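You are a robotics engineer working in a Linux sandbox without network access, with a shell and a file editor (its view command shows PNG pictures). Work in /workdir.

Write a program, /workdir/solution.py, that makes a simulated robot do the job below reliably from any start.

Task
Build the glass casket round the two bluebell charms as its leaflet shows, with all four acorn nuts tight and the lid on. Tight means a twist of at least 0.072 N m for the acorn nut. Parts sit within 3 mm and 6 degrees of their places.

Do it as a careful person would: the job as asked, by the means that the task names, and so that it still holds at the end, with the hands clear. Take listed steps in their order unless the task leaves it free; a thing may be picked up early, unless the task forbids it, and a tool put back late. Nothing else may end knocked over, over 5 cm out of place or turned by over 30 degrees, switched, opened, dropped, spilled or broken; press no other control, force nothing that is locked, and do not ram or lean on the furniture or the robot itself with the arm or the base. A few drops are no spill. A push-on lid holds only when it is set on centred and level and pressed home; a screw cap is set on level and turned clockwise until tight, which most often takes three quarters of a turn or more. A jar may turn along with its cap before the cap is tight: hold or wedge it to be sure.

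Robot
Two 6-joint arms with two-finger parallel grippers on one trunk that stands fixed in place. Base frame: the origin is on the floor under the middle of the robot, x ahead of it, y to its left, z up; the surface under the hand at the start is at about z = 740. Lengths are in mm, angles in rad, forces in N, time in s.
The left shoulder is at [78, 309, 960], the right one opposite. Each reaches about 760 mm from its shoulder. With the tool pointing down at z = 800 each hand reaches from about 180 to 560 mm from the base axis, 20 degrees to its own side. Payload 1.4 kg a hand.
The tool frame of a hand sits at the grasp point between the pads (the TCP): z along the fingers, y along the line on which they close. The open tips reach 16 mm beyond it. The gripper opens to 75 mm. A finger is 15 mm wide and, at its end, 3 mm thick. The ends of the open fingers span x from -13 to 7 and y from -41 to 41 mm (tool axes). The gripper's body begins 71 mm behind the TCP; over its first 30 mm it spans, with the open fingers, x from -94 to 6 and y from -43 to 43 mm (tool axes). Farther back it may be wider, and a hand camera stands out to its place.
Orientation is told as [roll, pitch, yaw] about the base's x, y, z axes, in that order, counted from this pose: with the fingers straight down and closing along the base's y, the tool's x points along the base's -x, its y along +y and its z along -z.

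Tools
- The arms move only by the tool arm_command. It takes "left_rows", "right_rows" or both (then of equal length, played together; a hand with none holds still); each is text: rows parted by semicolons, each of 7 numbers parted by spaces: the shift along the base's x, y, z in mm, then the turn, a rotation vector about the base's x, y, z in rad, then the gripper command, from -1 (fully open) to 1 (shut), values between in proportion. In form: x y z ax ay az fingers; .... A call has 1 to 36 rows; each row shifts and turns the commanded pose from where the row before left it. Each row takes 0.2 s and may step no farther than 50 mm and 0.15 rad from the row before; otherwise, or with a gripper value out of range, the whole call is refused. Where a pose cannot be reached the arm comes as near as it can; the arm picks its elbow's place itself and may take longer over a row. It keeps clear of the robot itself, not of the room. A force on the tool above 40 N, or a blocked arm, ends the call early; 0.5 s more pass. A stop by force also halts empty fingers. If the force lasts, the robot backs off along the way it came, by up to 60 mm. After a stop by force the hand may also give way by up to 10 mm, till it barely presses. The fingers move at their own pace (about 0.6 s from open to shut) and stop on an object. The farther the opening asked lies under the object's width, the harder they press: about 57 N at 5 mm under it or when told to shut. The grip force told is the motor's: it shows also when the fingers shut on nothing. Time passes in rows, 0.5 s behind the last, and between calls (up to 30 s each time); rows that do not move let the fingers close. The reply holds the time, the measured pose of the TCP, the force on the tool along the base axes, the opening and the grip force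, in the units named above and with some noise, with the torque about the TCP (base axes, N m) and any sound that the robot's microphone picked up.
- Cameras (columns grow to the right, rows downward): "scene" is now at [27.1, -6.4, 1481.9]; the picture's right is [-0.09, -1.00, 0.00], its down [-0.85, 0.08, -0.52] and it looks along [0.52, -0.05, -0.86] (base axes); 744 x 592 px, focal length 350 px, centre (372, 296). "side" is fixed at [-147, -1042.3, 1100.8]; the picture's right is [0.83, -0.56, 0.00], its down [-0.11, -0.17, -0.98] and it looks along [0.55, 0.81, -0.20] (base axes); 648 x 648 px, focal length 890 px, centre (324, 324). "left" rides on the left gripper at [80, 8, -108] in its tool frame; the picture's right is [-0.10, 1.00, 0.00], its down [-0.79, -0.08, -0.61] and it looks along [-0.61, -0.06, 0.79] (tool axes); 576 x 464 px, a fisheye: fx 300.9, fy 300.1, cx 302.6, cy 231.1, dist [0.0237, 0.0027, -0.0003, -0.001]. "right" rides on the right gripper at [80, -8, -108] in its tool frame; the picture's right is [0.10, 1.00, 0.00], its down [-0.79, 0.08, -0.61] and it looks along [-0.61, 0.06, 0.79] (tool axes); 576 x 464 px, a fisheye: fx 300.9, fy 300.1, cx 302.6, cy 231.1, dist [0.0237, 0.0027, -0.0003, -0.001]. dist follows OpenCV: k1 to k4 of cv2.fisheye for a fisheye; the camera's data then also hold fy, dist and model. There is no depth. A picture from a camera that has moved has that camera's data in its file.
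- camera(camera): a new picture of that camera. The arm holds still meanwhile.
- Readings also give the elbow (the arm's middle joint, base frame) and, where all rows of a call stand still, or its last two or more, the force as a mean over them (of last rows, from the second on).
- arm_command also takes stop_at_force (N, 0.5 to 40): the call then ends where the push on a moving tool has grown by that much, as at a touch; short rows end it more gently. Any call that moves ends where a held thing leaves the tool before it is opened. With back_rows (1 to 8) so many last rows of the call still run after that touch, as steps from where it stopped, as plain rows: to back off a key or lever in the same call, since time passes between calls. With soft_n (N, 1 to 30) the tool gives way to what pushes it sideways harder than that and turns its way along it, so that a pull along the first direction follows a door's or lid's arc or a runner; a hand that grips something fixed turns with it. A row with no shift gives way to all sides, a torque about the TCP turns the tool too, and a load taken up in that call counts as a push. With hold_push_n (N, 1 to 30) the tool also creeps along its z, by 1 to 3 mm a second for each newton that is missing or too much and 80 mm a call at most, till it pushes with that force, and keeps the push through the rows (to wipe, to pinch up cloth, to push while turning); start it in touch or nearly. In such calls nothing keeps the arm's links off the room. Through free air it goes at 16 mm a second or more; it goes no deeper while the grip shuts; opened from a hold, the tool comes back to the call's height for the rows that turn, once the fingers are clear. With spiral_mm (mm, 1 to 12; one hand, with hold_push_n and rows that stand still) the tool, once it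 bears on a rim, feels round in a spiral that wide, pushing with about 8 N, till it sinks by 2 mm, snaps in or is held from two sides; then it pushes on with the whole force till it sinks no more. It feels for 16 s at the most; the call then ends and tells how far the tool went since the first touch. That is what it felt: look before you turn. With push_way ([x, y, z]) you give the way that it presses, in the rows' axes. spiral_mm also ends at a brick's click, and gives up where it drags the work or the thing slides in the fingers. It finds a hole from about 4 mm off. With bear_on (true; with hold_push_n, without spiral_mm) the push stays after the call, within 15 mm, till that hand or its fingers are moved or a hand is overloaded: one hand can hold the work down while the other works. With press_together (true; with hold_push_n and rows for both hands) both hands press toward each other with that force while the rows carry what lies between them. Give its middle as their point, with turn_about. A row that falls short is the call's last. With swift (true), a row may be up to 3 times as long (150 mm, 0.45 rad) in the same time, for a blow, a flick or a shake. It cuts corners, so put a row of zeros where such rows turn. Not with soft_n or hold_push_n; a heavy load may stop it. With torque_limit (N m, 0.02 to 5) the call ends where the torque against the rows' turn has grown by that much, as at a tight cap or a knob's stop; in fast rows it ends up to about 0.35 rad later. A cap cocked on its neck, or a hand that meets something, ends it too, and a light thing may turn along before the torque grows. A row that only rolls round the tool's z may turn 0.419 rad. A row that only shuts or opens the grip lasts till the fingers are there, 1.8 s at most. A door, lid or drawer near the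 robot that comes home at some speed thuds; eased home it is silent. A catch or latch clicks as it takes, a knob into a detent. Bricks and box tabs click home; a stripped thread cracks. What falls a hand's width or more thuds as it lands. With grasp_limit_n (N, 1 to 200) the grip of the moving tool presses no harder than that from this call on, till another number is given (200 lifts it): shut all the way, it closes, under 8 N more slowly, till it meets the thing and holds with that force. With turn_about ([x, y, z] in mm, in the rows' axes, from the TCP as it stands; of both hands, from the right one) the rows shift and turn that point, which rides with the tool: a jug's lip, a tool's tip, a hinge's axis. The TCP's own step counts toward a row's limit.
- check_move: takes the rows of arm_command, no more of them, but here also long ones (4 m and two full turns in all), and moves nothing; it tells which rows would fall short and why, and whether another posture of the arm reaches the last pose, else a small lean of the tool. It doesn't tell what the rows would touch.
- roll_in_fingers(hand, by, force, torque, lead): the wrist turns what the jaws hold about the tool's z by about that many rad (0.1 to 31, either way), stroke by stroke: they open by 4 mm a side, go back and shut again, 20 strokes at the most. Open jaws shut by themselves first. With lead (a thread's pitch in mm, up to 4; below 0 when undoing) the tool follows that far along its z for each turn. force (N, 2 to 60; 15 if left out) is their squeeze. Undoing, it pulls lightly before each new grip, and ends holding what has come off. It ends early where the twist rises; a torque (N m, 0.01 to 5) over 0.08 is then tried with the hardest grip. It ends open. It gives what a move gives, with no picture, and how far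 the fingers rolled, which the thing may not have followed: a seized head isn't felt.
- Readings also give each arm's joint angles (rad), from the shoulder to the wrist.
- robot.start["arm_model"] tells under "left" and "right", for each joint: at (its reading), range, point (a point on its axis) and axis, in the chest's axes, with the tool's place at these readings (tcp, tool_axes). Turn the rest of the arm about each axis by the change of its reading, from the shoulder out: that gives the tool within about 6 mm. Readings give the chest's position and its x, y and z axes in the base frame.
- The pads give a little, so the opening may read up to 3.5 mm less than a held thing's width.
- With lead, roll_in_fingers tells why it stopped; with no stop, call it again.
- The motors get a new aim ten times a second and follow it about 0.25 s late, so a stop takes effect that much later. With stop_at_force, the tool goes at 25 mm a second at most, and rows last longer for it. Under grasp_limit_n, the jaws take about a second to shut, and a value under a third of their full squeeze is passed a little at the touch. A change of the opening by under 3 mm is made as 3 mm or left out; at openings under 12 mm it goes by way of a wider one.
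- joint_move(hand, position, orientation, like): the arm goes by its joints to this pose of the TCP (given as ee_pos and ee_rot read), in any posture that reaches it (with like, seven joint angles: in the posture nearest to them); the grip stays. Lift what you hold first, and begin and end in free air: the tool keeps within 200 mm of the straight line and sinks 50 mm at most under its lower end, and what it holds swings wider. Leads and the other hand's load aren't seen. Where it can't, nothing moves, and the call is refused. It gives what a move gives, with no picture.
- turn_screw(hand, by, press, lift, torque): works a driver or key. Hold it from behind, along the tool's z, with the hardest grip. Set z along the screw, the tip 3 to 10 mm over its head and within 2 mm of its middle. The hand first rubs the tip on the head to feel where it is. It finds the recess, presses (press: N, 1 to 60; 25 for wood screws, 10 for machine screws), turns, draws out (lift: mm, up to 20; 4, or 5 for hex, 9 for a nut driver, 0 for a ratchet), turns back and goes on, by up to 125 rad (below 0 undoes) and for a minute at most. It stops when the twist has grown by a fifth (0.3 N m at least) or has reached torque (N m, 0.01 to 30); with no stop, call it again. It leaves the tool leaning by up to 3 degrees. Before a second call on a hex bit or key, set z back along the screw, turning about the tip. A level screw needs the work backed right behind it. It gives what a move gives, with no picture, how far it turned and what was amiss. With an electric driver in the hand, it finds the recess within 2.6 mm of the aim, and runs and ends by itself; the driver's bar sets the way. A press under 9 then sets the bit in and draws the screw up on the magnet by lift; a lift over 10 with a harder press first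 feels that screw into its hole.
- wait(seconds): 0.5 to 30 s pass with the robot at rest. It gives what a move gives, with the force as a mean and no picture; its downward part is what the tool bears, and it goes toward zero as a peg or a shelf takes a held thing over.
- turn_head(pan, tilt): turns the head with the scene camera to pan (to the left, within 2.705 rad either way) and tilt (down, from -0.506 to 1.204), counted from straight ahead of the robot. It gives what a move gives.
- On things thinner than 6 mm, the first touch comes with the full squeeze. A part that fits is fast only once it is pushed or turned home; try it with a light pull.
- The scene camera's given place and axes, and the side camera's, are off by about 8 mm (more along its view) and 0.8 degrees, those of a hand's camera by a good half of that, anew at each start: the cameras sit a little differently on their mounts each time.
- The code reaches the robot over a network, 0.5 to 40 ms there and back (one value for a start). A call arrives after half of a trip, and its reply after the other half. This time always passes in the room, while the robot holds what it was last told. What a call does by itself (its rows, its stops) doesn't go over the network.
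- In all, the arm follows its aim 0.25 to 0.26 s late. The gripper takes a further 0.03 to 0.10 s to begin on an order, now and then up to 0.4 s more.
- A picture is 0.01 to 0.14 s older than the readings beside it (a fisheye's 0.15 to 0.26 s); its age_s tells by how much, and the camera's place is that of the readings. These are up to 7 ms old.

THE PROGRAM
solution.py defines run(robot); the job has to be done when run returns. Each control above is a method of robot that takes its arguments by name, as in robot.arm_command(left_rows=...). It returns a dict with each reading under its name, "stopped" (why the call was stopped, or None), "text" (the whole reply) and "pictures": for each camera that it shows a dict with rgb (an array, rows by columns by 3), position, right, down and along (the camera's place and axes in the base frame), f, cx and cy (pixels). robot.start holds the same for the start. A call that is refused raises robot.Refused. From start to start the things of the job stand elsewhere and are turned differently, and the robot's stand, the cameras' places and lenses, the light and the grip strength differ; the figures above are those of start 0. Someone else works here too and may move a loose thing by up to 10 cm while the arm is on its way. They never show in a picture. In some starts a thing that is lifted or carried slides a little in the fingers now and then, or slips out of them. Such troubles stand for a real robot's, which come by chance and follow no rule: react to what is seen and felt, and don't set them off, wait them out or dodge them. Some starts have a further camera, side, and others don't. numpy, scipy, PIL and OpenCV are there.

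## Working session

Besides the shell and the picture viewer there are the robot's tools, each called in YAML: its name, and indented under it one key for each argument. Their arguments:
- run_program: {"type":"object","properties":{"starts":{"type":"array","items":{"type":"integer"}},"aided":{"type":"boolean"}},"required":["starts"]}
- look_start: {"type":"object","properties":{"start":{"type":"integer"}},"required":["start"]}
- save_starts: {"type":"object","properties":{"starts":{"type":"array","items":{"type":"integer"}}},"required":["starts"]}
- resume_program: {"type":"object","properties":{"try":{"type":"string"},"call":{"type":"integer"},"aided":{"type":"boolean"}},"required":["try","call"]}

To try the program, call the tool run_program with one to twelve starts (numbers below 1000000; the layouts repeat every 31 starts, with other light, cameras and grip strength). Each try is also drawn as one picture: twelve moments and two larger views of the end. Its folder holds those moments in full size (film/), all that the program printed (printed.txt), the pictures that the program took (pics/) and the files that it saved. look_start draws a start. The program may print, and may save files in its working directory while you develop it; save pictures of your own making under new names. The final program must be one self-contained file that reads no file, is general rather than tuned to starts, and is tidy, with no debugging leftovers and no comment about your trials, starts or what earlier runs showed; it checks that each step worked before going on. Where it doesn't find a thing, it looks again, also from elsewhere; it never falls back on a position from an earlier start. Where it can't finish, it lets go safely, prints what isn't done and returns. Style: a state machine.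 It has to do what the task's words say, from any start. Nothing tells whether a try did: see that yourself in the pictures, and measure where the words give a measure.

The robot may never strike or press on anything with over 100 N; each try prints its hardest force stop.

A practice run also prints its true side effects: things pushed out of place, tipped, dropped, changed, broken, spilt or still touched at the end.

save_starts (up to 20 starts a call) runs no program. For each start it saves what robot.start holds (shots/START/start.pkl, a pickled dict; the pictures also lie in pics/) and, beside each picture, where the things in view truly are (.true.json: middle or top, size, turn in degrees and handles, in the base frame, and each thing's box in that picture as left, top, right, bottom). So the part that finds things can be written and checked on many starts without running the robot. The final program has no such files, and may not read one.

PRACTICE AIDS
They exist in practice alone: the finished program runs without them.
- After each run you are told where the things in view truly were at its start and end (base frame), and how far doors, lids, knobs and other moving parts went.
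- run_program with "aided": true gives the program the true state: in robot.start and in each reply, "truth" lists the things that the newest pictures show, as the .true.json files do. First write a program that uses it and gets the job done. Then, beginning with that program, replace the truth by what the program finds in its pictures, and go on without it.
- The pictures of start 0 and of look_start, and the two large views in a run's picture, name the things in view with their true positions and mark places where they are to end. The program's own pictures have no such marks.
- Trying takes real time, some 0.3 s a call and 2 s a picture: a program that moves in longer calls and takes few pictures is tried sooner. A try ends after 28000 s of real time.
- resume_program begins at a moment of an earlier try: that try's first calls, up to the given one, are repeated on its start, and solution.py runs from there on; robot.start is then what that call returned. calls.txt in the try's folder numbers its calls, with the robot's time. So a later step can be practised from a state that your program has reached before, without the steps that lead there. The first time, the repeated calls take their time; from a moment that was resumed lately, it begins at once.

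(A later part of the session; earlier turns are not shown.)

```bash
cd /workdir; cat src/a_geometry.py src/b_vision.py
```

```text
"""Builds the glass casket: cushion, charms, panes, rim, acorn nuts, lid.

Lengths are in mm, angles in rad. A pose is a 4 x 4 matrix in the base frame.
"""
import copy
import itertools

import cv2
import numpy as np

TABLE = 740.0
DEG = np.pi / 180
DOWN = np.diag([-1.0, 1.0, -1.0])
UP = np.array([0.0, 0.0, 1.0])
norm = np.linalg.norm


class Trouble(Exception):
    """A step did not work out; the state machine decides what to try next."""


# ---------------------------------------------------------------- poses

def rot(v):
    return cv2.Rodrigues(np.array(v, float))[0]


def log(R):
    return cv2.Rodrigues(np.array(R, float))[0].ravel()


def rx(a):
    c, s = np.cos(a), np.sin(a)
    return np.array([[1, 0, 0], [0, c, -s], [0, s, c]])


def ry(a):
    c, s = np.cos(a), np.sin(a)
    return np.array([[c, 0, s], [0, 1, 0], [-s, 0, c]])


def rz(a):
    c, s = np.cos(a), np.sin(a)
    return np.array([[c, -s, 0], [s, c, 0], [0, 0, 1]])


def pose(R=None, p=(0, 0, 0)):
    T = np.eye(4)
    T[:3, 3] = p
    if R is not None:
        T[:3, :3] = R
    return T


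def inv(T):
    return pose(T[:3, :3].T, -T[:3, :3].T @ T[:3, 3])


def apply(T, P):
    return np.asarray(P, float) @ T[:3, :3].T + T[:3, 3]


def shift(x=0.0, y=0.0, z=0.0):
    return pose(None, (x, y, z))


def flat(x, y, z, yaw):
    return pose(rz(yaw), (x, y, z))


def twist(v):
    return pose(rot(v[3:]), v[:3])


def between(A, B):
    """Shift and turn, along the base's axes, that bring pose A to pose B."""
    return np.r_[B[:3, 3] - A[:3, 3], log(B[:3, :3] @ A[:3, :3].T)]


def moved(T, step):
    return pose(rot(step[3:]) @ T[:3, :3], T[:3, 3] + step[:3])


def heading(T):
    return np.arctan2(T[1, 0] - T[0, 1], T[0, 0] + T[1, 1])


def slant(T):
    return np.arccos(np.clip(T[2, 2], -1, 1))


def wrap(a, period=2 * np.pi):
    return (a + period / 2) % period - period / 2


def unit(v):
    return np.asarray(v, float) / (norm(v) + 1e-12)


def levelled(T):
    return flat(*T[:3, 3], heading(T))


def rigid_match(before, after):
    """The shift and turn on the table that best brings points to their new places."""
    a, b = ((points - points.mean(0)) @ (1, 1j, 0) for points in (before, after))
    turn = np.angle((b * a.conj()).sum())
    return flat(*(after.mean(0) - rz(turn) @ before.mean(0))[:2], 0, turn)


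def hand_pose(p, yaw, tilt=0.0, lean=0.0):
    """Tool pose; tilt swings the fingers away from the camera, lean to the side."""
    return pose(rz(yaw) @ ry(-tilt) @ rx(lean) @ DOWN, p)


# ---------------------------------------------------------------- arm kinematics

JOINT_LOW = np.array([-2.583, -1.535, 0.035, -1.535, 0.035, -2.059])
JOINT_HIGH = np.array([3.019, 2.059, 3.054, 1.535, 3.106, 2.059])
UPPER_ARM, FOREARM, WRIST = 264.0, np.array([245.0, 0, 60]), 74.0
WRIST_TO_TCP = np.array([-44.0, 0, -166.3])
LINK_MASS = np.array([0, 1.3, 1.0, 0.45, 0.35, 0.6])


def shoulder(side):
    return np.array([60.0, 300.0 * side, 960.0])


def chain(side, q):
    """The tool pose, and a point on and the direction of each joint's axis."""
    points, axes = np.zeros((6, 3)), np.zeros((6, 3))
    R, points[0], axes[0] = rz(-side * q[0]), shoulder(side), -side * UP
    points[1], axes[1:4] = points[0] + 20 * R[:, 0], R[:, 1]
    R = R @ ry(q[1])
    points[2] = points[1] + UPPER_ARM * R[:, 2]
    R = R @ ry(q[2] - np.pi / 2)
    points[3] = points[2] + R @ FOREARM
    R = R @ ry(q[3] - np.pi / 2)
    points[4:], axes[4] = points[3] - WRIST * R[:, 2], side * R[:, 0]
    R = R @ rx(side * (q[4] - np.pi / 2)) @ rz(side * q[5])
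    axes[5] = side * R[:, 2]
    return pose(R @ DOWN, points[5] + R @ WRIST_TO_TCP), points, axes


def forward(side, q):
    return chain(side, q)[0]


def inverse(side, T):
    """Joint angles for a tool pose, and the reach that the arm has to spare there."""
    w = apply(T, WRIST_TO_TCP) - shoulder(side)
    azimuth = np.arctan2(w[1], w[0])
    M = rz(-azimuth) @ T[:3, :3] @ DOWN
    pitch, roll = np.arctan2(M[0, 2], M[2, 2]), np.arcsin(np.clip(-M[1, 2], -1, 1))
    N = (ry(pitch) @ rx(roll)).T @ M
    x, z = np.hypot(w[0], w[1]) - 20 + WRIST * np.sin(pitch), w[2] + WRIST * np.cos(pitch)
    a, b, d = UPPER_ARM, norm(FOREARM), np.hypot(x, z)
    bend = np.arccos(np.clip((d * d - a * a - b * b) / (2 * a * b), -1, 1))
    lift = np.arctan2(x, z) - np.arctan2(b * np.sin(bend), a + b * np.cos(bend))
    elbow = bend + np.arctan2(FOREARM[2], FOREARM[0])
    return np.array([-side * azimuth, lift, elbow, pitch - lift - elbow + np.pi,
                     side * roll + np.pi / 2, side * np.arctan2(N[1, 0], N[0, 0])]), a + b - d


def gravity_torques(side, q):
    T, points, axes = chain(side, q)
    centres = (points + np.vstack([points[1:], apply(T, (-35, 0, -90))])) / 2
    centres[5] = apply(T, (-35, 0, -90))
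    mass = np.cumsum(LINK_MASS[::-1])[::-1, None]
    moment = np.cumsum((centres * LINK_MASS[:, None])[::-1], 0)[::-1] - mass * points
    return 9.8e-3 * (moment[:, 0] * axes[:, 1] - moment[:, 1] * axes[:, 0])


# ---------------------------------------------------------------- pictures

class View:
    """A picture with its lens and the camera's pose."""

    def __init__(self, picture):
        self.picture, self.rgb = picture, picture["rgb"]
        self.focal = np.array([picture["f"], picture.get("fy", picture["f"])])
        self.centre = np.array([picture["cx"], picture["cy"]])
        self.dist = picture.get("dist")
        axes = np.array([picture["right"], picture["down"], picture["along"]], float).T
        self.pose = pose(rot(log(axes)), picture["position"])
        self.size = np.array(self.rgb.shape[1::-1])
        self.image = cv2.GaussianBlur(self.rgb.astype(np.float32), (0, 0), 0.6)
        self.hidden, self.maps = np.zeros(self.rgb.shape[:2], np.uint8), None
        if self.dist is not None:
            self.hidden[norm(np.indices(self.size).T - self.centre, axis=2) > 1.06 * self.focal[0]] = 1

    def _stretch(self, angle):
        t, k = np.minimum(angle * angle, 2.5), self.dist
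        return 1 + t * (k[0] + t * (k[1] + t * (k[2] + t * k[3])))

    def project(self, P):
        """Pixels of points that are given in the camera's frame."""
        if self.dist is None:
            scale = 1 / np.maximum(P[..., 2], 1e-3)
        else:
            r = np.maximum(np.hypot(P[..., 0], P[..., 1]), 1e-9)
            angle = np.arctan2(r, P[..., 2])
            scale = angle * self._stretch(angle) / r
        return self.centre + self.focal * P[..., :2] * scale[..., None]

    def pixel(self, P):
        return self.project(apply(inv(self.pose), P))

    def ray(self, uv):
        xy = (np.asarray(uv, float) - self.centre) / self.focal
        r = np.maximum(norm(xy, axis=-1, keepdims=True), 1e-9)
        angle = np.arctan(r) if self.dist is None else r
        if self.dist is not None:
            for _ in range(8):
                angle = r / self._stretch(angle)
        return np.concatenate([xy / r * np.sin(angle), np.cos(angle)], -1)

    def on_level(self, uv, z):
        d = self.ray(uv) @ self.pose[:3, :3].T
        return self.pose[:3, 3] + d * (z - self.pose[2, 3]) / d[..., 2:]

    def sample(self, uv, image=None):
        image = self.image if image is None else image
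        grid = uv.reshape(-1, uv.shape[-2], 2).astype(np.float32)
        out = cv2.remap(image, grid, None, cv2.INTER_LINEAR, borderMode=cv2.BORDER_REPLICATE)
        return out.reshape(uv.shape[:-1] + image.shape[2:])

    def shows(self, uv):
        inside = ((uv > 3) & (uv < self.size - 4)).all(-1)
        at = np.clip(np.round(uv), 0, self.size - 1).astype(int)
        return inside & (self.hidden[at[..., 1], at[..., 0]] == 0)

    def hide(self, P, margin=3):
        """Marks the outline of a convex body (corners in the camera's frame) as not to be used."""
        corners = P[cv2.convexHull(self.project(P).astype(np.float32), returnPoints=False).ravel()]
        steps = np.linspace(0, 1, 6)[:-1, None]
        edge = corners[:, None] * (1 - steps) + np.roll(corners, -1, 0)[:, None] * steps
        outline = np.round(self.project(edge.reshape(-1, 3))).astype(np.int32)
        cv2.fillPoly(self.hidden, [outline], 1)
        cv2.polylines(self.hidden, [outline], True, 1, 2 * margin + 1)

    def brass(self):
        """The same view, showing only how yellow each pixel is."""
        return self.showing(200 * (self.image[..., 1] - self.image[..., 2]) / (self.image.sum(2) + 6))

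    def showing(self, grey):
        view = copy.copy(self)
        view.image, view.maps = np.repeat(grey[..., None], 3, 2), None
        return view

    def lit(self, place, radius=35.0):
        """The same view, brightened so that the surroundings of that place are of middling brightness."""
        a = np.arange(60) * 2.4
        uv = self.pixel(place + radius * np.sqrt(a / a[-1])[:, None] * np.c_[np.cos(a), np.sin(a), 0 * a])
        uv, view = uv[self.shows(uv)], copy.copy(self)
        if len(uv):
            gain = np.clip(130 / (np.median(self.sample(uv[None]).mean(2)) + 1), 1, 4)
            view.image, view.maps = self.image * np.float32(gain), None
        return view

    def without(self, *bodies, margin=3):
        """The same view with the outlines of convex bodies (corners in the base frame) left out."""
        view = copy.copy(self)
        view.hidden, view.maps = self.hidden.copy(), None
        for body in bodies:
            view.hide(apply(inv(self.pose), body), margin)
        return view


# ---------------------------------------------------------------- edge models

def box_corners(low, high):
    return np.array(list(itertools.product(*zip(low, high))), float)


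class Shape:
    """The edges of a thing as sample points, with boxes that may hide them."""

    def __init__(self):
        self.points, self.tangents = np.zeros((0, 3)), np.zeros((0, 3))
        self.rods, self.boxes = [], []

    def _add(self, points, tangents):
        self.points = np.vstack([self.points, points])
        self.tangents = np.vstack([self.tangents, tangents])

    def line(self, a, b, count, trim=1.0):
        a, b = np.array(a, float), np.array(b, float)
        length, along = norm(b - a), unit(b - a)
        at = np.linspace(trim, length - trim, count) if count > 1 else np.array([length / 2])
        self._add(a + at[:, None] * along, np.tile(along, (count, 1)))

    def loop(self, corners, z, counts, trim=1.0):
        for i, a in enumerate(corners):
            self.line([*a, z], [*corners[(i + 1) % len(corners)], z], counts[i % len(counts)], trim)

    def rectangle(self, x, y, z, counts):
        self.loop([(-x, -y), (x, -y), (x, y), (-x, y)], z, counts, 3)

    def circle(self, centre, radius, count, half_arc=np.pi):
        a = (2 * np.arange(count) + 1 - count) * half_arc / count
        self._add(np.array(centre) + radius * np.c_[np.cos(a), np.sin(a), 0 * a],
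                  np.c_[-np.sin(a), np.cos(a), 0 * a])

    def rod(self, a, b, radius, count):
        self.rods.append((np.array(a, float), np.array(b, float), radius, count))

    def box(self, a, b):
        self.boxes.append((np.minimum(a, b), np.maximum(a, b)))

    def join(self, other, T, edges=True):
        """Takes in another shape that sits square to this one, at pose T."""
        for corners in other.boxes:
            self.box(*apply(T, corners))
        if edges:
            self._add(apply(T, other.points), other.tangents @ T[:3, :3].T)
            self.rods += [(*apply(T, (a, b)), radius, count) for a, b, radius, count in other.rods]
        return self

    def edges(self, eye):
        """Points and tangents of the edges that an eye at that place sees."""
        points, tangents = [self.points], [self.tangents]
        for a, b, radius, count in self.rods:
            along = unit(b - a)
            toward = eye - a - along * ((eye - a) @ along)
            sine = radius / norm(toward)
            aside = np.cross(along, unit(toward)) * np.sqrt(max(1 - sine * sine, 0))
            for s in (1, -1):
                points.append(np.linspace(a, b, count) + radius * (s * aside + unit(toward) * sine))
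                tangents.append(np.tile(along, (count, 1)))
        points, tangents = np.vstack(points), np.vstack(tangents)
        if not self.boxes:
            return points, tangents
        low, high = np.array(self.boxes).transpose(1, 0, 2)
        d = (eye - points)[:, None] + 1e-7
        a, b = (low + 0.12 - points[:, None]) / d, (high - 0.12 - points[:, None]) / d
        enter, leave = np.minimum(a, b).max(2), np.maximum(a, b).min(2)
        seen = ~((leave > np.maximum(enter, 0)) & (enter < 1)).any(1)
        return points[seen], tangents[seen]


def turned(profile):
    a = np.arange(40) * np.pi / 20
    return np.vstack([np.c_[r * np.cos(a), r * np.sin(a), z + 0 * a] for z, r in profile])


class Convex(Shape):
    """A convex body, given by points on its skin: its outline counts as an edge, too."""

    def __init__(self, skin):
        super().__init__()
        self.skin = skin

    def edges(self, eye):
        ahead = unit(self.skin.mean(0) - eye)
        across = unit(np.cross(ahead, np.eye(3)[abs(ahead).argmin()]))
        rays = self.skin - eye
        seen = np.c_[rays @ across, rays @ np.cross(ahead, across)] / (rays @ ahead)[:, None] * 1000
        hull = cv2.convexHull(seen.astype(np.float32), returnPoints=False).ravel()
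        hull = np.r_[hull, hull[0]]
        run = np.r_[0, np.cumsum(norm(np.diff(seen[hull], axis=0), axis=1))]
        at = (np.arange(48) + np.array([[0], [-0.4], [0.4]])) * run[-1] / 48 % run[-1]
        outline, before, after = np.stack([np.interp(at, run, c) for c in self.skin[hull].T], -1)
        tangents = after - before - np.outer((after - before) @ ahead, ahead)
        points, inner = super().edges(eye)
        return np.vstack([outline, points]), np.vstack([tangents / norm(tangents, axis=1)[:, None], inner])


def edge_pixels(view, shape, T):
    """Usable edge points of a shape at pose T, with their pixels, tangents and normals."""
    points, tangents = shape.edges(apply(inv(T), view.pose[:3, 3]))
    seen = inv(view.pose) @ T
    uv = view.project(apply(seen, points))
    along = view.project(apply(seen, points + 0.2 * tangents)) - uv
    length = norm(along, axis=1)
    keep = view.shows(uv) & (length * norm(seen[:3, 3]) > 12)
    along = along[keep] / length[keep, None]
    return points[keep], uv[keep], along, np.c_[-along[:, 1], along[:, 0]]


def nearest_edges(view, uv, along, normal, span, sigma):
    """Offset along the normal, and weight, of the likeliest colour step near each pixel."""
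    offsets = np.arange(-span - 1.5, span + 1.51, 0.5)
    grid = uv[:, None] + offsets[None, :, None] * normal[:, None]
    profile = sum(view.sample(grid + s * along[:, None]) for s in (-1, 0, 1)) / 3
    step = norm(profile[:, 2:] - profile[:, :-2], axis=2)
    mid, offsets = step[:, 1:-1], offsets[2:-2]
    peak = (mid >= step[:, :-2]) & (mid > step[:, 2:])
    merit = peak * mid / (mid + 15) * np.exp(-0.5 * (offsets / sigma) ** 2)
    i, j = np.arange(len(uv)), merit.argmax(1)
    a, b, c = step[i, j], step[i, j + 1], step[i, j + 2]
    found = (merit[i, j] > 0) & (b > 4)
    return found * (offsets[j] + 0.25 * (a - c) / np.minimum(a - 2 * b + c, -1e-6)), found * b / (b + 15)


class Fit:
    """A shape's pose, how well it fits, on how many points, and how sure it is."""

    def __init__(self, T, score=0.0, count=0, information=None):
        self.pose, self.score, self.count, self.information = T, score, count, information


def best(fits):
    return max(fits, key=lambda fit: fit.score, default=Fit(None))


FREE = (20, 20, 20, 0.15, 0.15, 0.15)


def refine(views, shape, T, spread=FREE, span=8, prior=None, axes=np.eye(3)):
    """Moves a shape from T until its edges lie on those of the pictures, held to `prior` within `spread`."""
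    prior, axes = T if prior is None else prior, np.kron(np.eye(2), axes)
    stiffness = axes @ np.diag(1 / np.square(spread)) @ axes.T
    steps = np.diag([0.01] * 3 + [1e-4] * 3)
    for reach, sigma in ((8, 6), (6, 4), (4, 3), (3, 2), (2, 1.5), (2, 1), (2, 1)):
        if reach > span:
            continue
        matches = []
        for view in views:
            points, uv, along, normal = edge_pixels(view, shape, T)
            if len(points) >= 12:
                offset, strength = nearest_edges(view, uv, along, normal, reach, sigma)
                matches.append((view, points, uv + offset[:, None] * normal, normal, strength, offset))
        if not matches:
            return Fit(T)
        strength, offset = (np.concatenate([match[i] for match in matches]) for i in (4, 5))
        for _ in range(2):
            trials = [T] + [moved(T, step) for step in steps]
            miss = np.hstack([((view.pixel(np.array([apply(A, points) for A in trials])) - target) * normal).sum(2)
                              for view, points, target, normal, _, _ in matches])
            J = (miss[1:] - miss[0]).T / steps.diagonal()
            weight = strength / (1 + (miss[0] / (0.4 * sigma)) ** 2) / (0.5 * sigma) ** 2
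            information = J.T @ (J * weight[:, None])
            pull = J.T @ (weight * miss[0]) + stiffness @ between(prior, T)
            T = moved(T, -np.linalg.solve(information + stiffness, pull))
    return Fit(T, (strength * np.exp(-0.5 * (offset / 0.6) ** 2)).mean(), len(offset), information)


def edge_maps(view):
    """Edge strength of the picture for eight directions of the normal."""
    if view.maps is None:
        gx, gy = (cv2.Sobel(view.image, cv2.CV_32F, *d, scale=1 / 8) for d in ((1, 0), (0, 1)))
        xx, xy, yy = (gx * gx).sum(2), (gx * gy).sum(2), (gy * gy).sum(2)
        across = [np.sqrt(abs(xx * np.cos(a) ** 2 + xy * np.sin(2 * a) + yy * np.sin(a) ** 2))
                  for a in np.arange(8) * np.pi / 8]
        clean = [np.maximum(across[i] - across[i - 4], 0) * (view.hidden == 0) for i in range(8)]
        view.maps = [cv2.GaussianBlur((c / (c + 8)).astype(np.float32), (0, 0), 1.2) for c in clean]
    return view.maps


def slide(view, shape, guesses, span, level=False):
    """Slides each guessed pose over the picture, or on its level, to where it fits best; best ones first."""
    maps, found = [np.pad(m, span) for m in edge_maps(view)], []
    for T in guesses:
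        points, uv, _, normal = edge_pixels(view, shape, T)
        if len(uv) < 12:
            continue
        bins = np.round(np.arctan2(normal[:, 1], normal[:, 0]) * 8 / np.pi).astype(int) % 8
        total = sum(maps[b][y:y + 2 * span + 1, x:x + 2 * span + 1]
                    for (x, y), b in zip(np.round(uv).astype(int), bins))
        move = np.array(np.unravel_index(total.argmax(), total.shape))[::-1] - span
        middle = uv.mean(0)
        if level:
            height = apply(T, points)[:, 2].mean()
            change = shift(*(view.on_level(middle + move, height) - view.on_level(middle, height)))
        else:
            change = view.pose @ pose(rot(np.cross(view.ray(middle), view.ray(middle + move)))) @ inv(view.pose)
        found.append((total.max() / (len(uv) + 20), change @ T))
    return [T for _, T in sorted(found, key=lambda f: -f[0])]


def search(view, shape, T, span, turns=(-0.08, -0.04, 0, 0.04, 0.08), scales=(0.95, 1, 1.05), **options):
    """Fits a shape that lies within `span` pixels of pose T."""
    sight = T[:3, 3] - view.pose[:3, 3]
    guesses = [moved(T, np.r_[sight * (scale - 1), 0, 0, turn]) for turn in turns for scale in scales]
    return best(refine([view], shape, guess, **options) for guess in slide(view, shape, guesses, span)[:3])
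```

```bash
cd /workdir; cat src/c_shapes.py src/d_arm.py
```

```text
# ---------------------------------------------------------------- the parts (origin: middle of the underside)

CORNERS = np.array([(1, 1), (-1, 1), (-1, -1), (1, -1)])
STUDS = CORNERS * (57.0, 37.0)
FLOOR, POST_TOP, STUD_TOP = 11.6, 58.0, 67.0
BOARD, RIM_THICK, RIM_REST = 8.0, 4.0, 17.0
PANE_HEIGHT, PANE_PITCH = 45.5, 48.0
RECESS, RECESS_FLOOR, BAIL = 26.2, 10.0, np.array([30.3, 0, 4.5])
LEAFLET_LEAN = 0.6
NUT_PROFILE = ((0, 5.6), (0.6, 6.2), (7.8, 6.2), (10.2, 5.3), (12.5, 4.5), (14.8, 3.05), (17.1, 0.3))


def base_shape():
    shape = Shape()
    shape.box((-64.75, -44.8, 7.8), (64.75, 44.8, FLOOR))
    for z in (7.8, FLOOR):
        shape.rectangle(64.75, 44.8, z, (20, 14))
    o, s, d = 6, 1.9, 2.6
    section = np.array([(o, o), (-o, o), (-o, s), (-d, s), (-d, -s), (-o, -s),
                        (-o, -o), (-s, -o), (-s, -d), (s, -d), (s, -o), (o, -o)])
    for sign, stud in zip(CORNERS, STUDS):
        outline = stud + section * sign
        shape.loop(outline, POST_TOP, (5, 2, 1, 1, 1, 2, 2, 1, 1, 1, 2, 5), 1.2)
        for i in (0, 1, 2, 5, 6, 7, 10, 11):
            shape.line([*outline[i], FLOOR], [*outline[i], POST_TOP], 9, 3)
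        for a, b in (((-d, -d), (o, o)), ((-o, s), (o, o)), ((s, -o), (o, o)), ((-o, -o), (-s, -s))):
            shape.box([*(stud + sign * a), FLOOR], [*(stud + sign * b), POST_TOP])
        shape.rod([*stud, POST_TOP + 2], [*stud, STUD_TOP - 2], 2, 4)
        shape.box([*(stud - 1.3), POST_TOP], [*(stud + 1.3), STUD_TOP])
    for sign in (1, -1):
        shape.rod((-35, sign * 30.8, 12.7), (35, sign * 30.8, 12.7), 0.85, 14)
        shape.rod((sign * 50.7, -17, 12.7), (sign * 50.7, 17, 12.7), 0.85, 8)
    return shape


def rim_shape():
    shape = Shape()
    for z in (0.5, RIM_THICK):
        shape.rectangle(63.85, 43.9, z, (20, 14))
        shape.rectangle(51.1, 31.05, z, (16, 10))
    for sign in (1, -1):
        shape.box((-63.85, sign * 31.05, 0.5), (63.85, sign * 43.9, RIM_THICK))
        shape.box((sign * 51.1, -43.9, 0.5), (sign * 63.85, 43.9, RIM_THICK))
    for stud in STUDS:
        shape.circle([*stud, RIM_THICK], 2.4, 8)
    return shape


def lid_shape():
    shape, x, y, c = Shape(), 56, 36, 11
    outline = [(c - x, -y), (x - c, -y), (x, c - y), (x, y - c), (x - c, y), (c - x, y), (-x, y - c), (-x, c - y)]
    shape.loop(outline, 10, (18, 3, 10, 3), 1.5)
    shape.rectangle(46, 26, 10, (16, 10))
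    shape.box((-4.5, -4.5, 14), (4.5, 4.5, 26))
    shape.rod((0, 0, 20), (0, 0, 24.5), 7, 5)
    return shape


def cushion_shape():
    shape = Shape()
    shape.rectangle(49, 29, 12, (18, 10))
    shape.rectangle(48.4, 28.4, 0.3, (18, 10))
    shape.box((-49, -29, 7), (49, 29, 12))
    shape.box((-48.4, -28.4, 0.3), (48.4, 28.4, 8))
    for sign in (1, -1):
        shape.circle((sign * RECESS, 0, 12), 18.4, 24)
    return shape


def disc_shape():
    shape = Convex(turned(((0, 16.4), (0.6, 17), (7.35, 17), (7.75, 16.6))))
    shape.circle((0, 0, 7.75), 14.7, 24)
    return shape


def add_bail(shape):
    """A charm's bail points along x."""
    shape.circle((BAIL[0], 0, BAIL[2]), 4.9, 12, 2.3)
    shape.rod((19, 0, BAIL[2]), (25, 0, BAIL[2]), 2, 4)
    shape.box((-12, -12, 0), (16.5, 12, 8))
    return shape


def add_pane(shape, half, y=0.0, z=0.0, covered=0.0):
    top, frame = z + PANE_HEIGHT, 3.3
    for s in (1, -1):
        face = y + 1.5 * s
        shape.line((-half, face, top), (half, face, top), 12, 3)
        shape.line((-half, face, top - frame), (half, face, top - frame), 12, 4)
        for end in (half, -half, half - frame, frame - half):
            shape.line((end, face, z + covered), (end, face, top), 7, 4)
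        shape.box((s * half, y - 1.5, z), (s * (half - frame), y + 1.5, top))
    shape.box((-half, y - 1.5, top - frame), (half, y + 1.5, top))


def rack_shape(halves=(34, 54, 34, 54)):
    shape = Shape()
    shape.rectangle(64.7, 94.6, BOARD, (16, 22))
    for k, half in enumerate(halves):
        y = (k - 1.5) * PANE_PITCH
        if half:
            add_pane(shape, half, y, BOARD, 2)
        for s in (1, -1):
            for side, z in ((2.27, 19.6), (7.9, 19.6), (7.9, BOARD)):
                shape.line((-28.5, y + s * side, z), (28.5, y + s * side, z), 8, 2)
            shape.box((-28.5, y + s * 2.27, BOARD), (28.5, y + s * 7.9, 19.6))
    return shape


# ---------------------------------------------------------------- the gripper (tool frame)

FINGER_INNER = np.array([(5.78, 0.19, 15.71), (-4.23, 0.2, 15.88), (-16.82, 0.22, 2.19), (-49.52, 2.44, -33.7)])
FINGER_OUTER = np.array([(6.71, 2.53, 16.95), (6.77, 7.67, -11.6), (6.85, 15.44, -30.44),
                         (6.67, 23.58, -49.58), (3.13, 26.12, -64.26)])
CAMERA_AXES = np.array([[-0.0975, -0.7874, -0.6087], [0.9952, -0.0771, -0.0596], [0, -0.6116, 0.7912]])


def nominal_mount(side):
    mirror = np.diag([1, side, 1]) @ CAMERA_AXES @ np.diag([side, 1, 1])
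    return pose(rot(log(mirror)), (80, 8 * side, -108))


def open_gripper_shape(side):
    shape = Shape()
    for s in (1, -1):
        inner, outer = ((edge + (0, 37.5, 0)) * (1, s * side, 1) for edge in (FINGER_INNER, FINGER_OUTER))
        for i, count in enumerate((4, 10) if s > 0 else (4, 10, 8)):
            shape.line(inner[i], inner[i + 1], count, 2)
        for i, count in enumerate((12, 8, 8, 4) if s > 0 else (12, 8, 8)):
            shape.line(outer[i], outer[i + 1], count, 2)
    shape.line((7.35, 10 * side, -63.8), (7.35, 26 * side, -63.8), 8, 0)
    shape.line((-0.22, -16 * side, -70.31), (-0.22, 0, -70.31), 8, 0)
    return shape


def gripper_solids(gap):
    """Convex pieces that cover the gripper as its own camera sees it."""
    tip = np.vstack([FINGER_INNER[:3], FINGER_OUTER[:2], (6.8, 0.5, -11.6), (-28, 1, -11.6)])
    root = np.vstack([FINGER_OUTER[1:], tip[-2:], FINGER_INNER[3], (6.8, 3, -72), (-94, 3, -66), (6.8, 26, -72)])
    fingers = [(piece + (0, gap / 2, 0)) * (1, s, 1) for s in (1, -1) for piece in (tip, root)]
    return fingers + [box_corners((-60, -43, -110), (8, 43, -63))]


def gripper_points():
    """Points on one finger (shut, at y > 0) and on the rest of the hand, for keeping clear of things."""
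    finger = []
    for z in (16, 13, 10, 6, 2, -3, -8, -14, -20, -27, -34, -42, -50, -58, -66):
        rear = np.interp(-z, (-16, -2, 34, 50, 62), (-4.5, -17, -50, -72, -94))
        thick = np.interp(-z, (-16, 12, 30, 50, 64), (2.8, 7.7, 15.4, 23.6, 26))
        xs = np.linspace(rear, 6.8, int((6.8 - rear) / 6) + 2)
        finger += [(x, y, z) for x in xs for y in (0.2, thick)]
        finger += [(x, y, z) for x in (rear, 6.8) for y in np.arange(5, thick - 2, 6)]
    body = list(itertools.product(np.linspace(-94, 7, 9), np.linspace(-43, 43, 8), (-71,)))
    body += itertools.product((-94, -44, 7), (-43, 0, 43), (-86, -101))
    body += [(-44 + 33 * np.cos(a), 33 * np.sin(a), z) for a in np.arange(8) * np.pi / 4 for z in (-130, -170, -210)]
    camera = box_corners((-14, -14, -24), (14, 14, 2)) @ CAMERA_AXES.T + (80, 0, -108)
    camera = np.vstack([camera + (0, y, 0) for y in (-8, 8)])
    return np.array(finger), np.vstack([body, camera])


FINGER_POINTS, BODY_POINTS = gripper_points()
BULK_POINTS = np.vstack([BODY_POINTS, FINGER_POINTS[FINGER_POINTS[:, 2] < -30]])


def hand_points(gap):
    finger = FINGER_POINTS + (0, gap / 2, 0)
    return np.vstack([finger, finger * (1, -1, 1), BODY_POINTS])


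# ---------------------------------------------------------------- one arm

# Joint zeros, give under gravity, play (shoulder turn, two wrist joints), and the tool's seat.
ERROR_SPREAD = np.r_[np.r_[[2.5] * 6, 0.15, 0.15, 0.6, 0.6, 0.1, 0.1, 0.1] * DEG, [0.8] * 3, [0.25 * DEG] * 3]
ERROR_GUESS = np.r_[np.r_[[0] * 6, 0.08, 0.08, 0.1, 0.1, -0.15, 0, 0] * DEG, [0] * 6]
PLAY = 0.15 * DEG


def error_basis(side, q, slack):
    """Matrix that turns the error parameters into link angles minus motor angles."""
    torque = gravity_torques(side, q)
    basis = np.c_[np.eye(6), np.diag(torque - (0, 10, 4.8, 0, 0, 0))[:, 1:5], np.zeros((6, 3))]
    basis[0, 10] = slack
    basis[3, 11], basis[4, 12] = np.tanh(torque[3:5] / 0.04)
    return basis


class Arm:
    """Moves a hand to true poses. `aim` is the commanded pose in the motors' own reckoning."""

    def __init__(self, rig, name):
        self.rig, self.name, self.side = rig, name, 1 if name == "left" else -1
        self.errors = ERROR_GUESS.copy()
        self.mount = nominal_mount(self.side)
        self.q, self.slack, self.grip = None, 0.0, -1.0
        self.note(rig.robot.start)
        self.aim, self.aim_known = self.reading, False

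    def note(self, reply):
        roll, pitch, yaw = reply[self.name + "_ee_rot"]
        self.reading = pose(rz(yaw) @ ry(pitch) @ rx(roll) @ DOWN, reply[self.name + "_ee_pos"])
        q = inverse(self.side, self.reading)[0]
        if self.q is not None:
            self.slack = np.clip(self.slack + (q[0] - self.q[0]) / PLAY, -1, 1)
        self.q, self.gap = q, reply[self.name + "_finger_gap"]
        self.force = np.array(reply[self.name + "_force"])

    def links(self, q, slack=0.0):
        return q + error_basis(self.side, q, slack) @ self.errors[:-6]

    def true(self, q, slack=0.0):
        return forward(self.side, self.links(q, slack)) @ twist(self.errors[-6:])

    @property
    def pose(self):
        return self.true(self.q, self.slack)

    def motors(self, T):
        links = inverse(self.side, T @ inv(twist(self.errors[-6:])))[0]
        q = links - self.errors[:6]
        return q + links - self.links(q)

    def spare(self, T):
        """Reach to spare at a pose, in mm; it is negative, too, near the end of a joint's range."""
        links, reach = inverse(self.side, T)
        q = links - self.errors[:6]
        room = min((q - JOINT_LOW).min(), (JOINT_HIGH - q).min()) - 0.06
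        extension = norm(FOREARM) * np.cos(q[2] - np.arctan2(FOREARM[2], FOREARM[0]))
        motor_reach = UPPER_ARM + norm(FOREARM) - np.sqrt(UPPER_ARM ** 2 + FOREARM @ FOREARM + 2 * UPPER_ARM * extension)
        return min(reach, motor_reach, 1000 * room)

    def azimuth(self, p):
        d = np.asarray(p)[:2] - shoulder(self.side)[:2]
        return np.arctan2(d[1], d[0])

    def distance(self, p):
        return norm(np.asarray(p)[:2] - shoulder(self.side)[:2])

    def rows(self, aims, hold):
        rows = []
        for aim in aims:
            rows.append(" ".join("%.5f" % v for v in (*between(self.aim, aim), self.grip)))
            self.aim = aim
        return rows + ["0 0 0 0 0 0 %.5f" % self.grip] * hold

    def send(self, aims, hold=2, **options):
        """Plays a row for each aim. Returns why the robot stopped early, or None."""
        rows = self.rows(aims, hold)
        for i in range(0, len(rows), 36):
            reply = self.rig.call("arm_command", **{self.name + "_rows": ";".join(rows[i:i + 36])}, **options)
            if reply["stopped"]:
                break
        if reply["stopped"] or set(options) & {"hold_push_n", "soft_n"}:
            self.lose_aim()
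            self.aim = shift(z=-options.get("hold_push_n", -4) - 4) @ self.aim
        return reply["stopped"]

    def lose_aim(self):
        self.aim, self.aim_known = self.reading, False

    def regain_aim(self):
        """In free air, sets the commanded pose to a known one."""
        if self.aim_known:
            return
        R = self.reading[:3, :3] @ DOWN
        angles = [np.arctan2(R[2, 1], R[2, 2]), -np.arcsin(R[2, 0]), np.arctan2(R[1, 0], R[0, 0])]
        aim = self.reading
        try:
            self.rig.call("joint_move", hand=self.name, position=aim[:3, 3].tolist(),
                          orientation=[float(a) for a in angles], like=np.insert(self.q, 2, 0).tolist())
            self.aim, self.aim_known = aim, True
        except self.rig.robot.Refused:
            self.lose_aim()

    def swing(self, goals, pace=36.0, hold=2):
        """Goes through the poses by the joints."""
        aims, q0 = [], inverse(self.side, self.aim)[0]
        for goal in goals:
            q1 = self.motors(goal)
            way = [forward(self.side, q0 + (q1 - q0) * u) for u in np.linspace(0, 1, 7)]
            steps = np.array([between(a, b) for a, b in zip(way, way[1:])]) * 6
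            length = max(norm(steps[:, :3], axis=1).max(), norm(steps[:, 3:], axis=1).max() * 290)
            aims += [forward(self.side, q0 + (q1 - q0) * u) for u in eased(length, pace)]
            q0 = q1
        stopped = self.send(aims, hold)
        lag = between(self.aim, self.reading)
        if norm(lag[:3]) > 11 or norm(lag[3:]) > 2.5 * DEG:
            self.lose_aim()
        return stopped

    def glide(self, goal, pace=12.0, hold=2, start=None, **options):
        """Moves the aim along a straight line by as much as lies between `start` (the hand) and the goal."""
        start = self.pose if start is None else start
        step = between(start, goal)
        first, aims = forward(self.side, self.motors(start)), []
        for u in eased(max(norm(step[:3]), norm(step[3:]) * 200), pace):
            there = forward(self.side, self.motors(moved(start, step * u)))
            aims.append(pose(there[:3, :3] @ first[:3, :3].T @ self.aim[:3, :3],
                             self.aim[:3, 3] + there[:3, 3] - first[:3, 3]))
        return self.send(aims, hold, **options)

    def nudge(self, move, **options):
        return self.glide(shift(*move) @ self.pose, **options)

    def rise(self, height, pace=10.0):
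        """Lifts the hand straight up, as far as the arm reaches."""
        goal = self.within_reach(shift(z=height) @ self.pose)
        for _ in range(3):
            if goal[2, 3] - self.pose[2, 3] < 3:
                break
            self.glide(shift(z=max(self.reading[2, 3] - self.aim[2, 3], -5) + 5) @ goal, pace, hold=1)

    def settle(self, goal, within=(1.0, 1.0, 2.0), turn=0.6 * DEG, tries=6, axes=np.eye(3)):
        """Corrects the hand's place until it is within the bounds along the given axes."""
        for _ in range(tries):
            now = self.pose
            miss = (goal[:3, 3] - now[:3, 3]) @ axes
            if (abs(miss) < within).all() and norm(log(goal[:3, :3] @ now[:3, :3].T)) < turn:
                return True
            miss *= abs(miss) > 0.5 * np.array(within)
            if self.glide(pose(goal[:3, :3], now[:3, 3] + axes @ miss), hold=1):
                break
        return False

    def open_to(self, gap):
        self.grip = float(np.clip(1 - gap / 37.5, -1, 1))
        self.send([], hold=2)

    def shut(self, force):
        if self.aim_known and self.reading[2, 3] > self.aim[2, 3] + 1:
            self.send([shift(z=self.reading[2, 3] - self.aim[2, 3]) @ self.aim], hold=0)
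        self.grip = 1.0
        self.send([], hold=2, grasp_limit_n=force)
        return self.gap

    def look(self):
        view = View(self.rig.robot.camera(camera=self.name)["pictures"][self.name])
        view.arm, view.q, view.slack, view.gap = self, self.q, self.slack, self.gap
        view.pose = self.pose @ self.mount
        if self.held is not None:
            self.held.put(self.pose @ self.hold)
        for solid in gripper_solids(self.gap):
            view.hide(apply(inv(self.mount), solid))
        if self.gap > 70:
            self.open_view = copy.copy(view)
        return view

    def find_mount(self, views):
        """Finds the camera's true seat from the open fingers in its pictures."""
        shape, nominal = open_gripper_shape(self.side), nominal_mount(self.side)
        spread, bare = (6, 6, 6, 0.01, 0.01, 0.01), [View(view.picture) for view in views]
        for view in bare:
            view.pose = nominal
        guesses = [shift(*nominal[:3, 2] * z) for z in range(-15, 16, 3)]
        seat = best(refine([view], shape, guess, spread, prior=np.eye(4))
                    for view in bare[:3] for guess in slide(view, shape, guesses, 20)[:3])
        seat = refine(bare, shape, seat.pose, spread, 3, np.eye(4))
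        self.mount = inv(seat.pose) @ nominal
        return seat.score


def eased(length, pace):
    """Fractions of a way, in steps no longer than `pace`, with a gentle start and end."""
    count = int(np.ceil(length / pace + 1e-9))
    if count < 3:
        return np.arange(1, count + 1) / count
    steps = np.r_[0.4, np.ones(count), 0.6, 0.25]
    return np.cumsum(steps) / steps.sum()


# ---------------------------------------------------------------- both arms and their calibration

class Rig:
    """The robot. Sightings of parts that rest on the table tell how far its arms are from their readings."""

    def __init__(self, robot):
        self.robot, self.scene = robot, Scene()
        self.arms = [Hand(self, "left"), Hand(self, "right")]
        self.left, self.right = self.arms
        self.anchors, self.levels, self.sightings = [], [], []
        self.covariance = np.diag(np.tile(ERROR_SPREAD, 2) ** 2)

    def call(self, control, **arguments):
        self.reply = getattr(self.robot, control)(**arguments)
        for arm in self.arms:
            arm.note(self.reply)
        return self.reply

    def other(self, arm):
        return self.arms[arm is self.left]

    def _misfit(self, arm, q, slack, seen, anchor):
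        """Where a part was seen relative to its anchor, and how that changes with the parameters."""
        n = len(ERROR_SPREAD)
        basis = error_basis(arm.side, q, slack)
        end, points, axes = chain(arm.side, q + basis @ arm.errors[:-6])
        tool = end @ twist(arm.errors[-6:])
        T, W = tool @ arm.mount @ seen, flat(*self.anchors[anchor])
        p, R = T[:3, 3], tool[:3, :3]
        J, i, k = np.zeros((6, 2 * n + 4 * len(self.anchors))), n * self.arms.index(arm), 2 * n + 4 * anchor
        J[:, i:i + n - 6] = np.c_[np.cross(axes, p - points), axes].T @ basis
        J[:3, i + n - 6:i + n - 3] = J[3:, i + n - 3:i + n] = R
        J[:3, i + n - 3:i + n] = np.cross(R.T, p - tool[:3, 3]).T
        J[0, k] = J[1, k + 1] = J[2, k + 2] = J[5, k + 3] = -1
        return between(W, T), J

    def learn(self, view, fit, level, anchor=None):
        """Takes in a sighting of a part lying at that level. Returns its anchor: a new one if it has moved."""
        noise = np.linalg.inv(fit.information + np.diag([0.1] * 3 + [1e3] * 3))
        noise = 3 * noise + np.diag([0.45] * 3 + [0.07 * DEG] * 3) ** 2
        sighting = (view.arm, view.q, view.slack, inv(view.pose) @ fit.pose)
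        if anchor is not None:
            miss, J = self._misfit(*sighting, anchor)
            if miss @ np.linalg.solve(J @ self.covariance @ J.T + noise, miss) > 90:
                anchor = None
        if anchor is None:
            anchor = len(self.anchors)
            self.anchors.append(np.array([*fit.pose[:2, 3], level, heading(fit.pose)]))
            self.levels.append(level)
        self.sightings.append((*sighting, anchor, np.linalg.inv(noise)))
        self._solve()
        view.pose = view.arm.true(view.q, view.slack) @ view.arm.mount
        fit.pose = view.pose @ sighting[3]
        return anchor

    def _solve(self):
        n = len(ERROR_SPREAD)
        prior = np.r_[np.tile(ERROR_SPREAD, 2), np.tile([300, 300, 0.5, 3], len(self.anchors))] ** -2.0
        for _ in range(12):
            H, g = np.diag(prior), np.zeros(len(prior))
            g[:2 * n] = prior[:2 * n] * np.concatenate([arm.errors - ERROR_GUESS for arm in self.arms])
            g[2 * n + 2::4] = prior[2 * n + 2::4] * (np.array(self.anchors)[:, 2] - self.levels)
            for *sighting, weight in self.sightings:
                miss, J = self._misfit(*sighting)
                used = np.flatnonzero(J.any(0))
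                JW = J[:, used].T @ weight / np.sqrt(1 + miss @ weight @ miss / 12)
                H[np.ix_(used, used)] += JW @ J[:, used]
                g[used] += JW @ miss
            self.covariance = np.linalg.inv(H)
            step = -self.covariance @ g
            for arm, change in zip(self.arms, step[:2 * n].reshape(2, n)):
                arm.errors += change
            for anchor, change in zip(self.anchors, step[2 * n:].reshape(-1, 4)):
                anchor += change
            if -step @ g < 0.3:
                break
```

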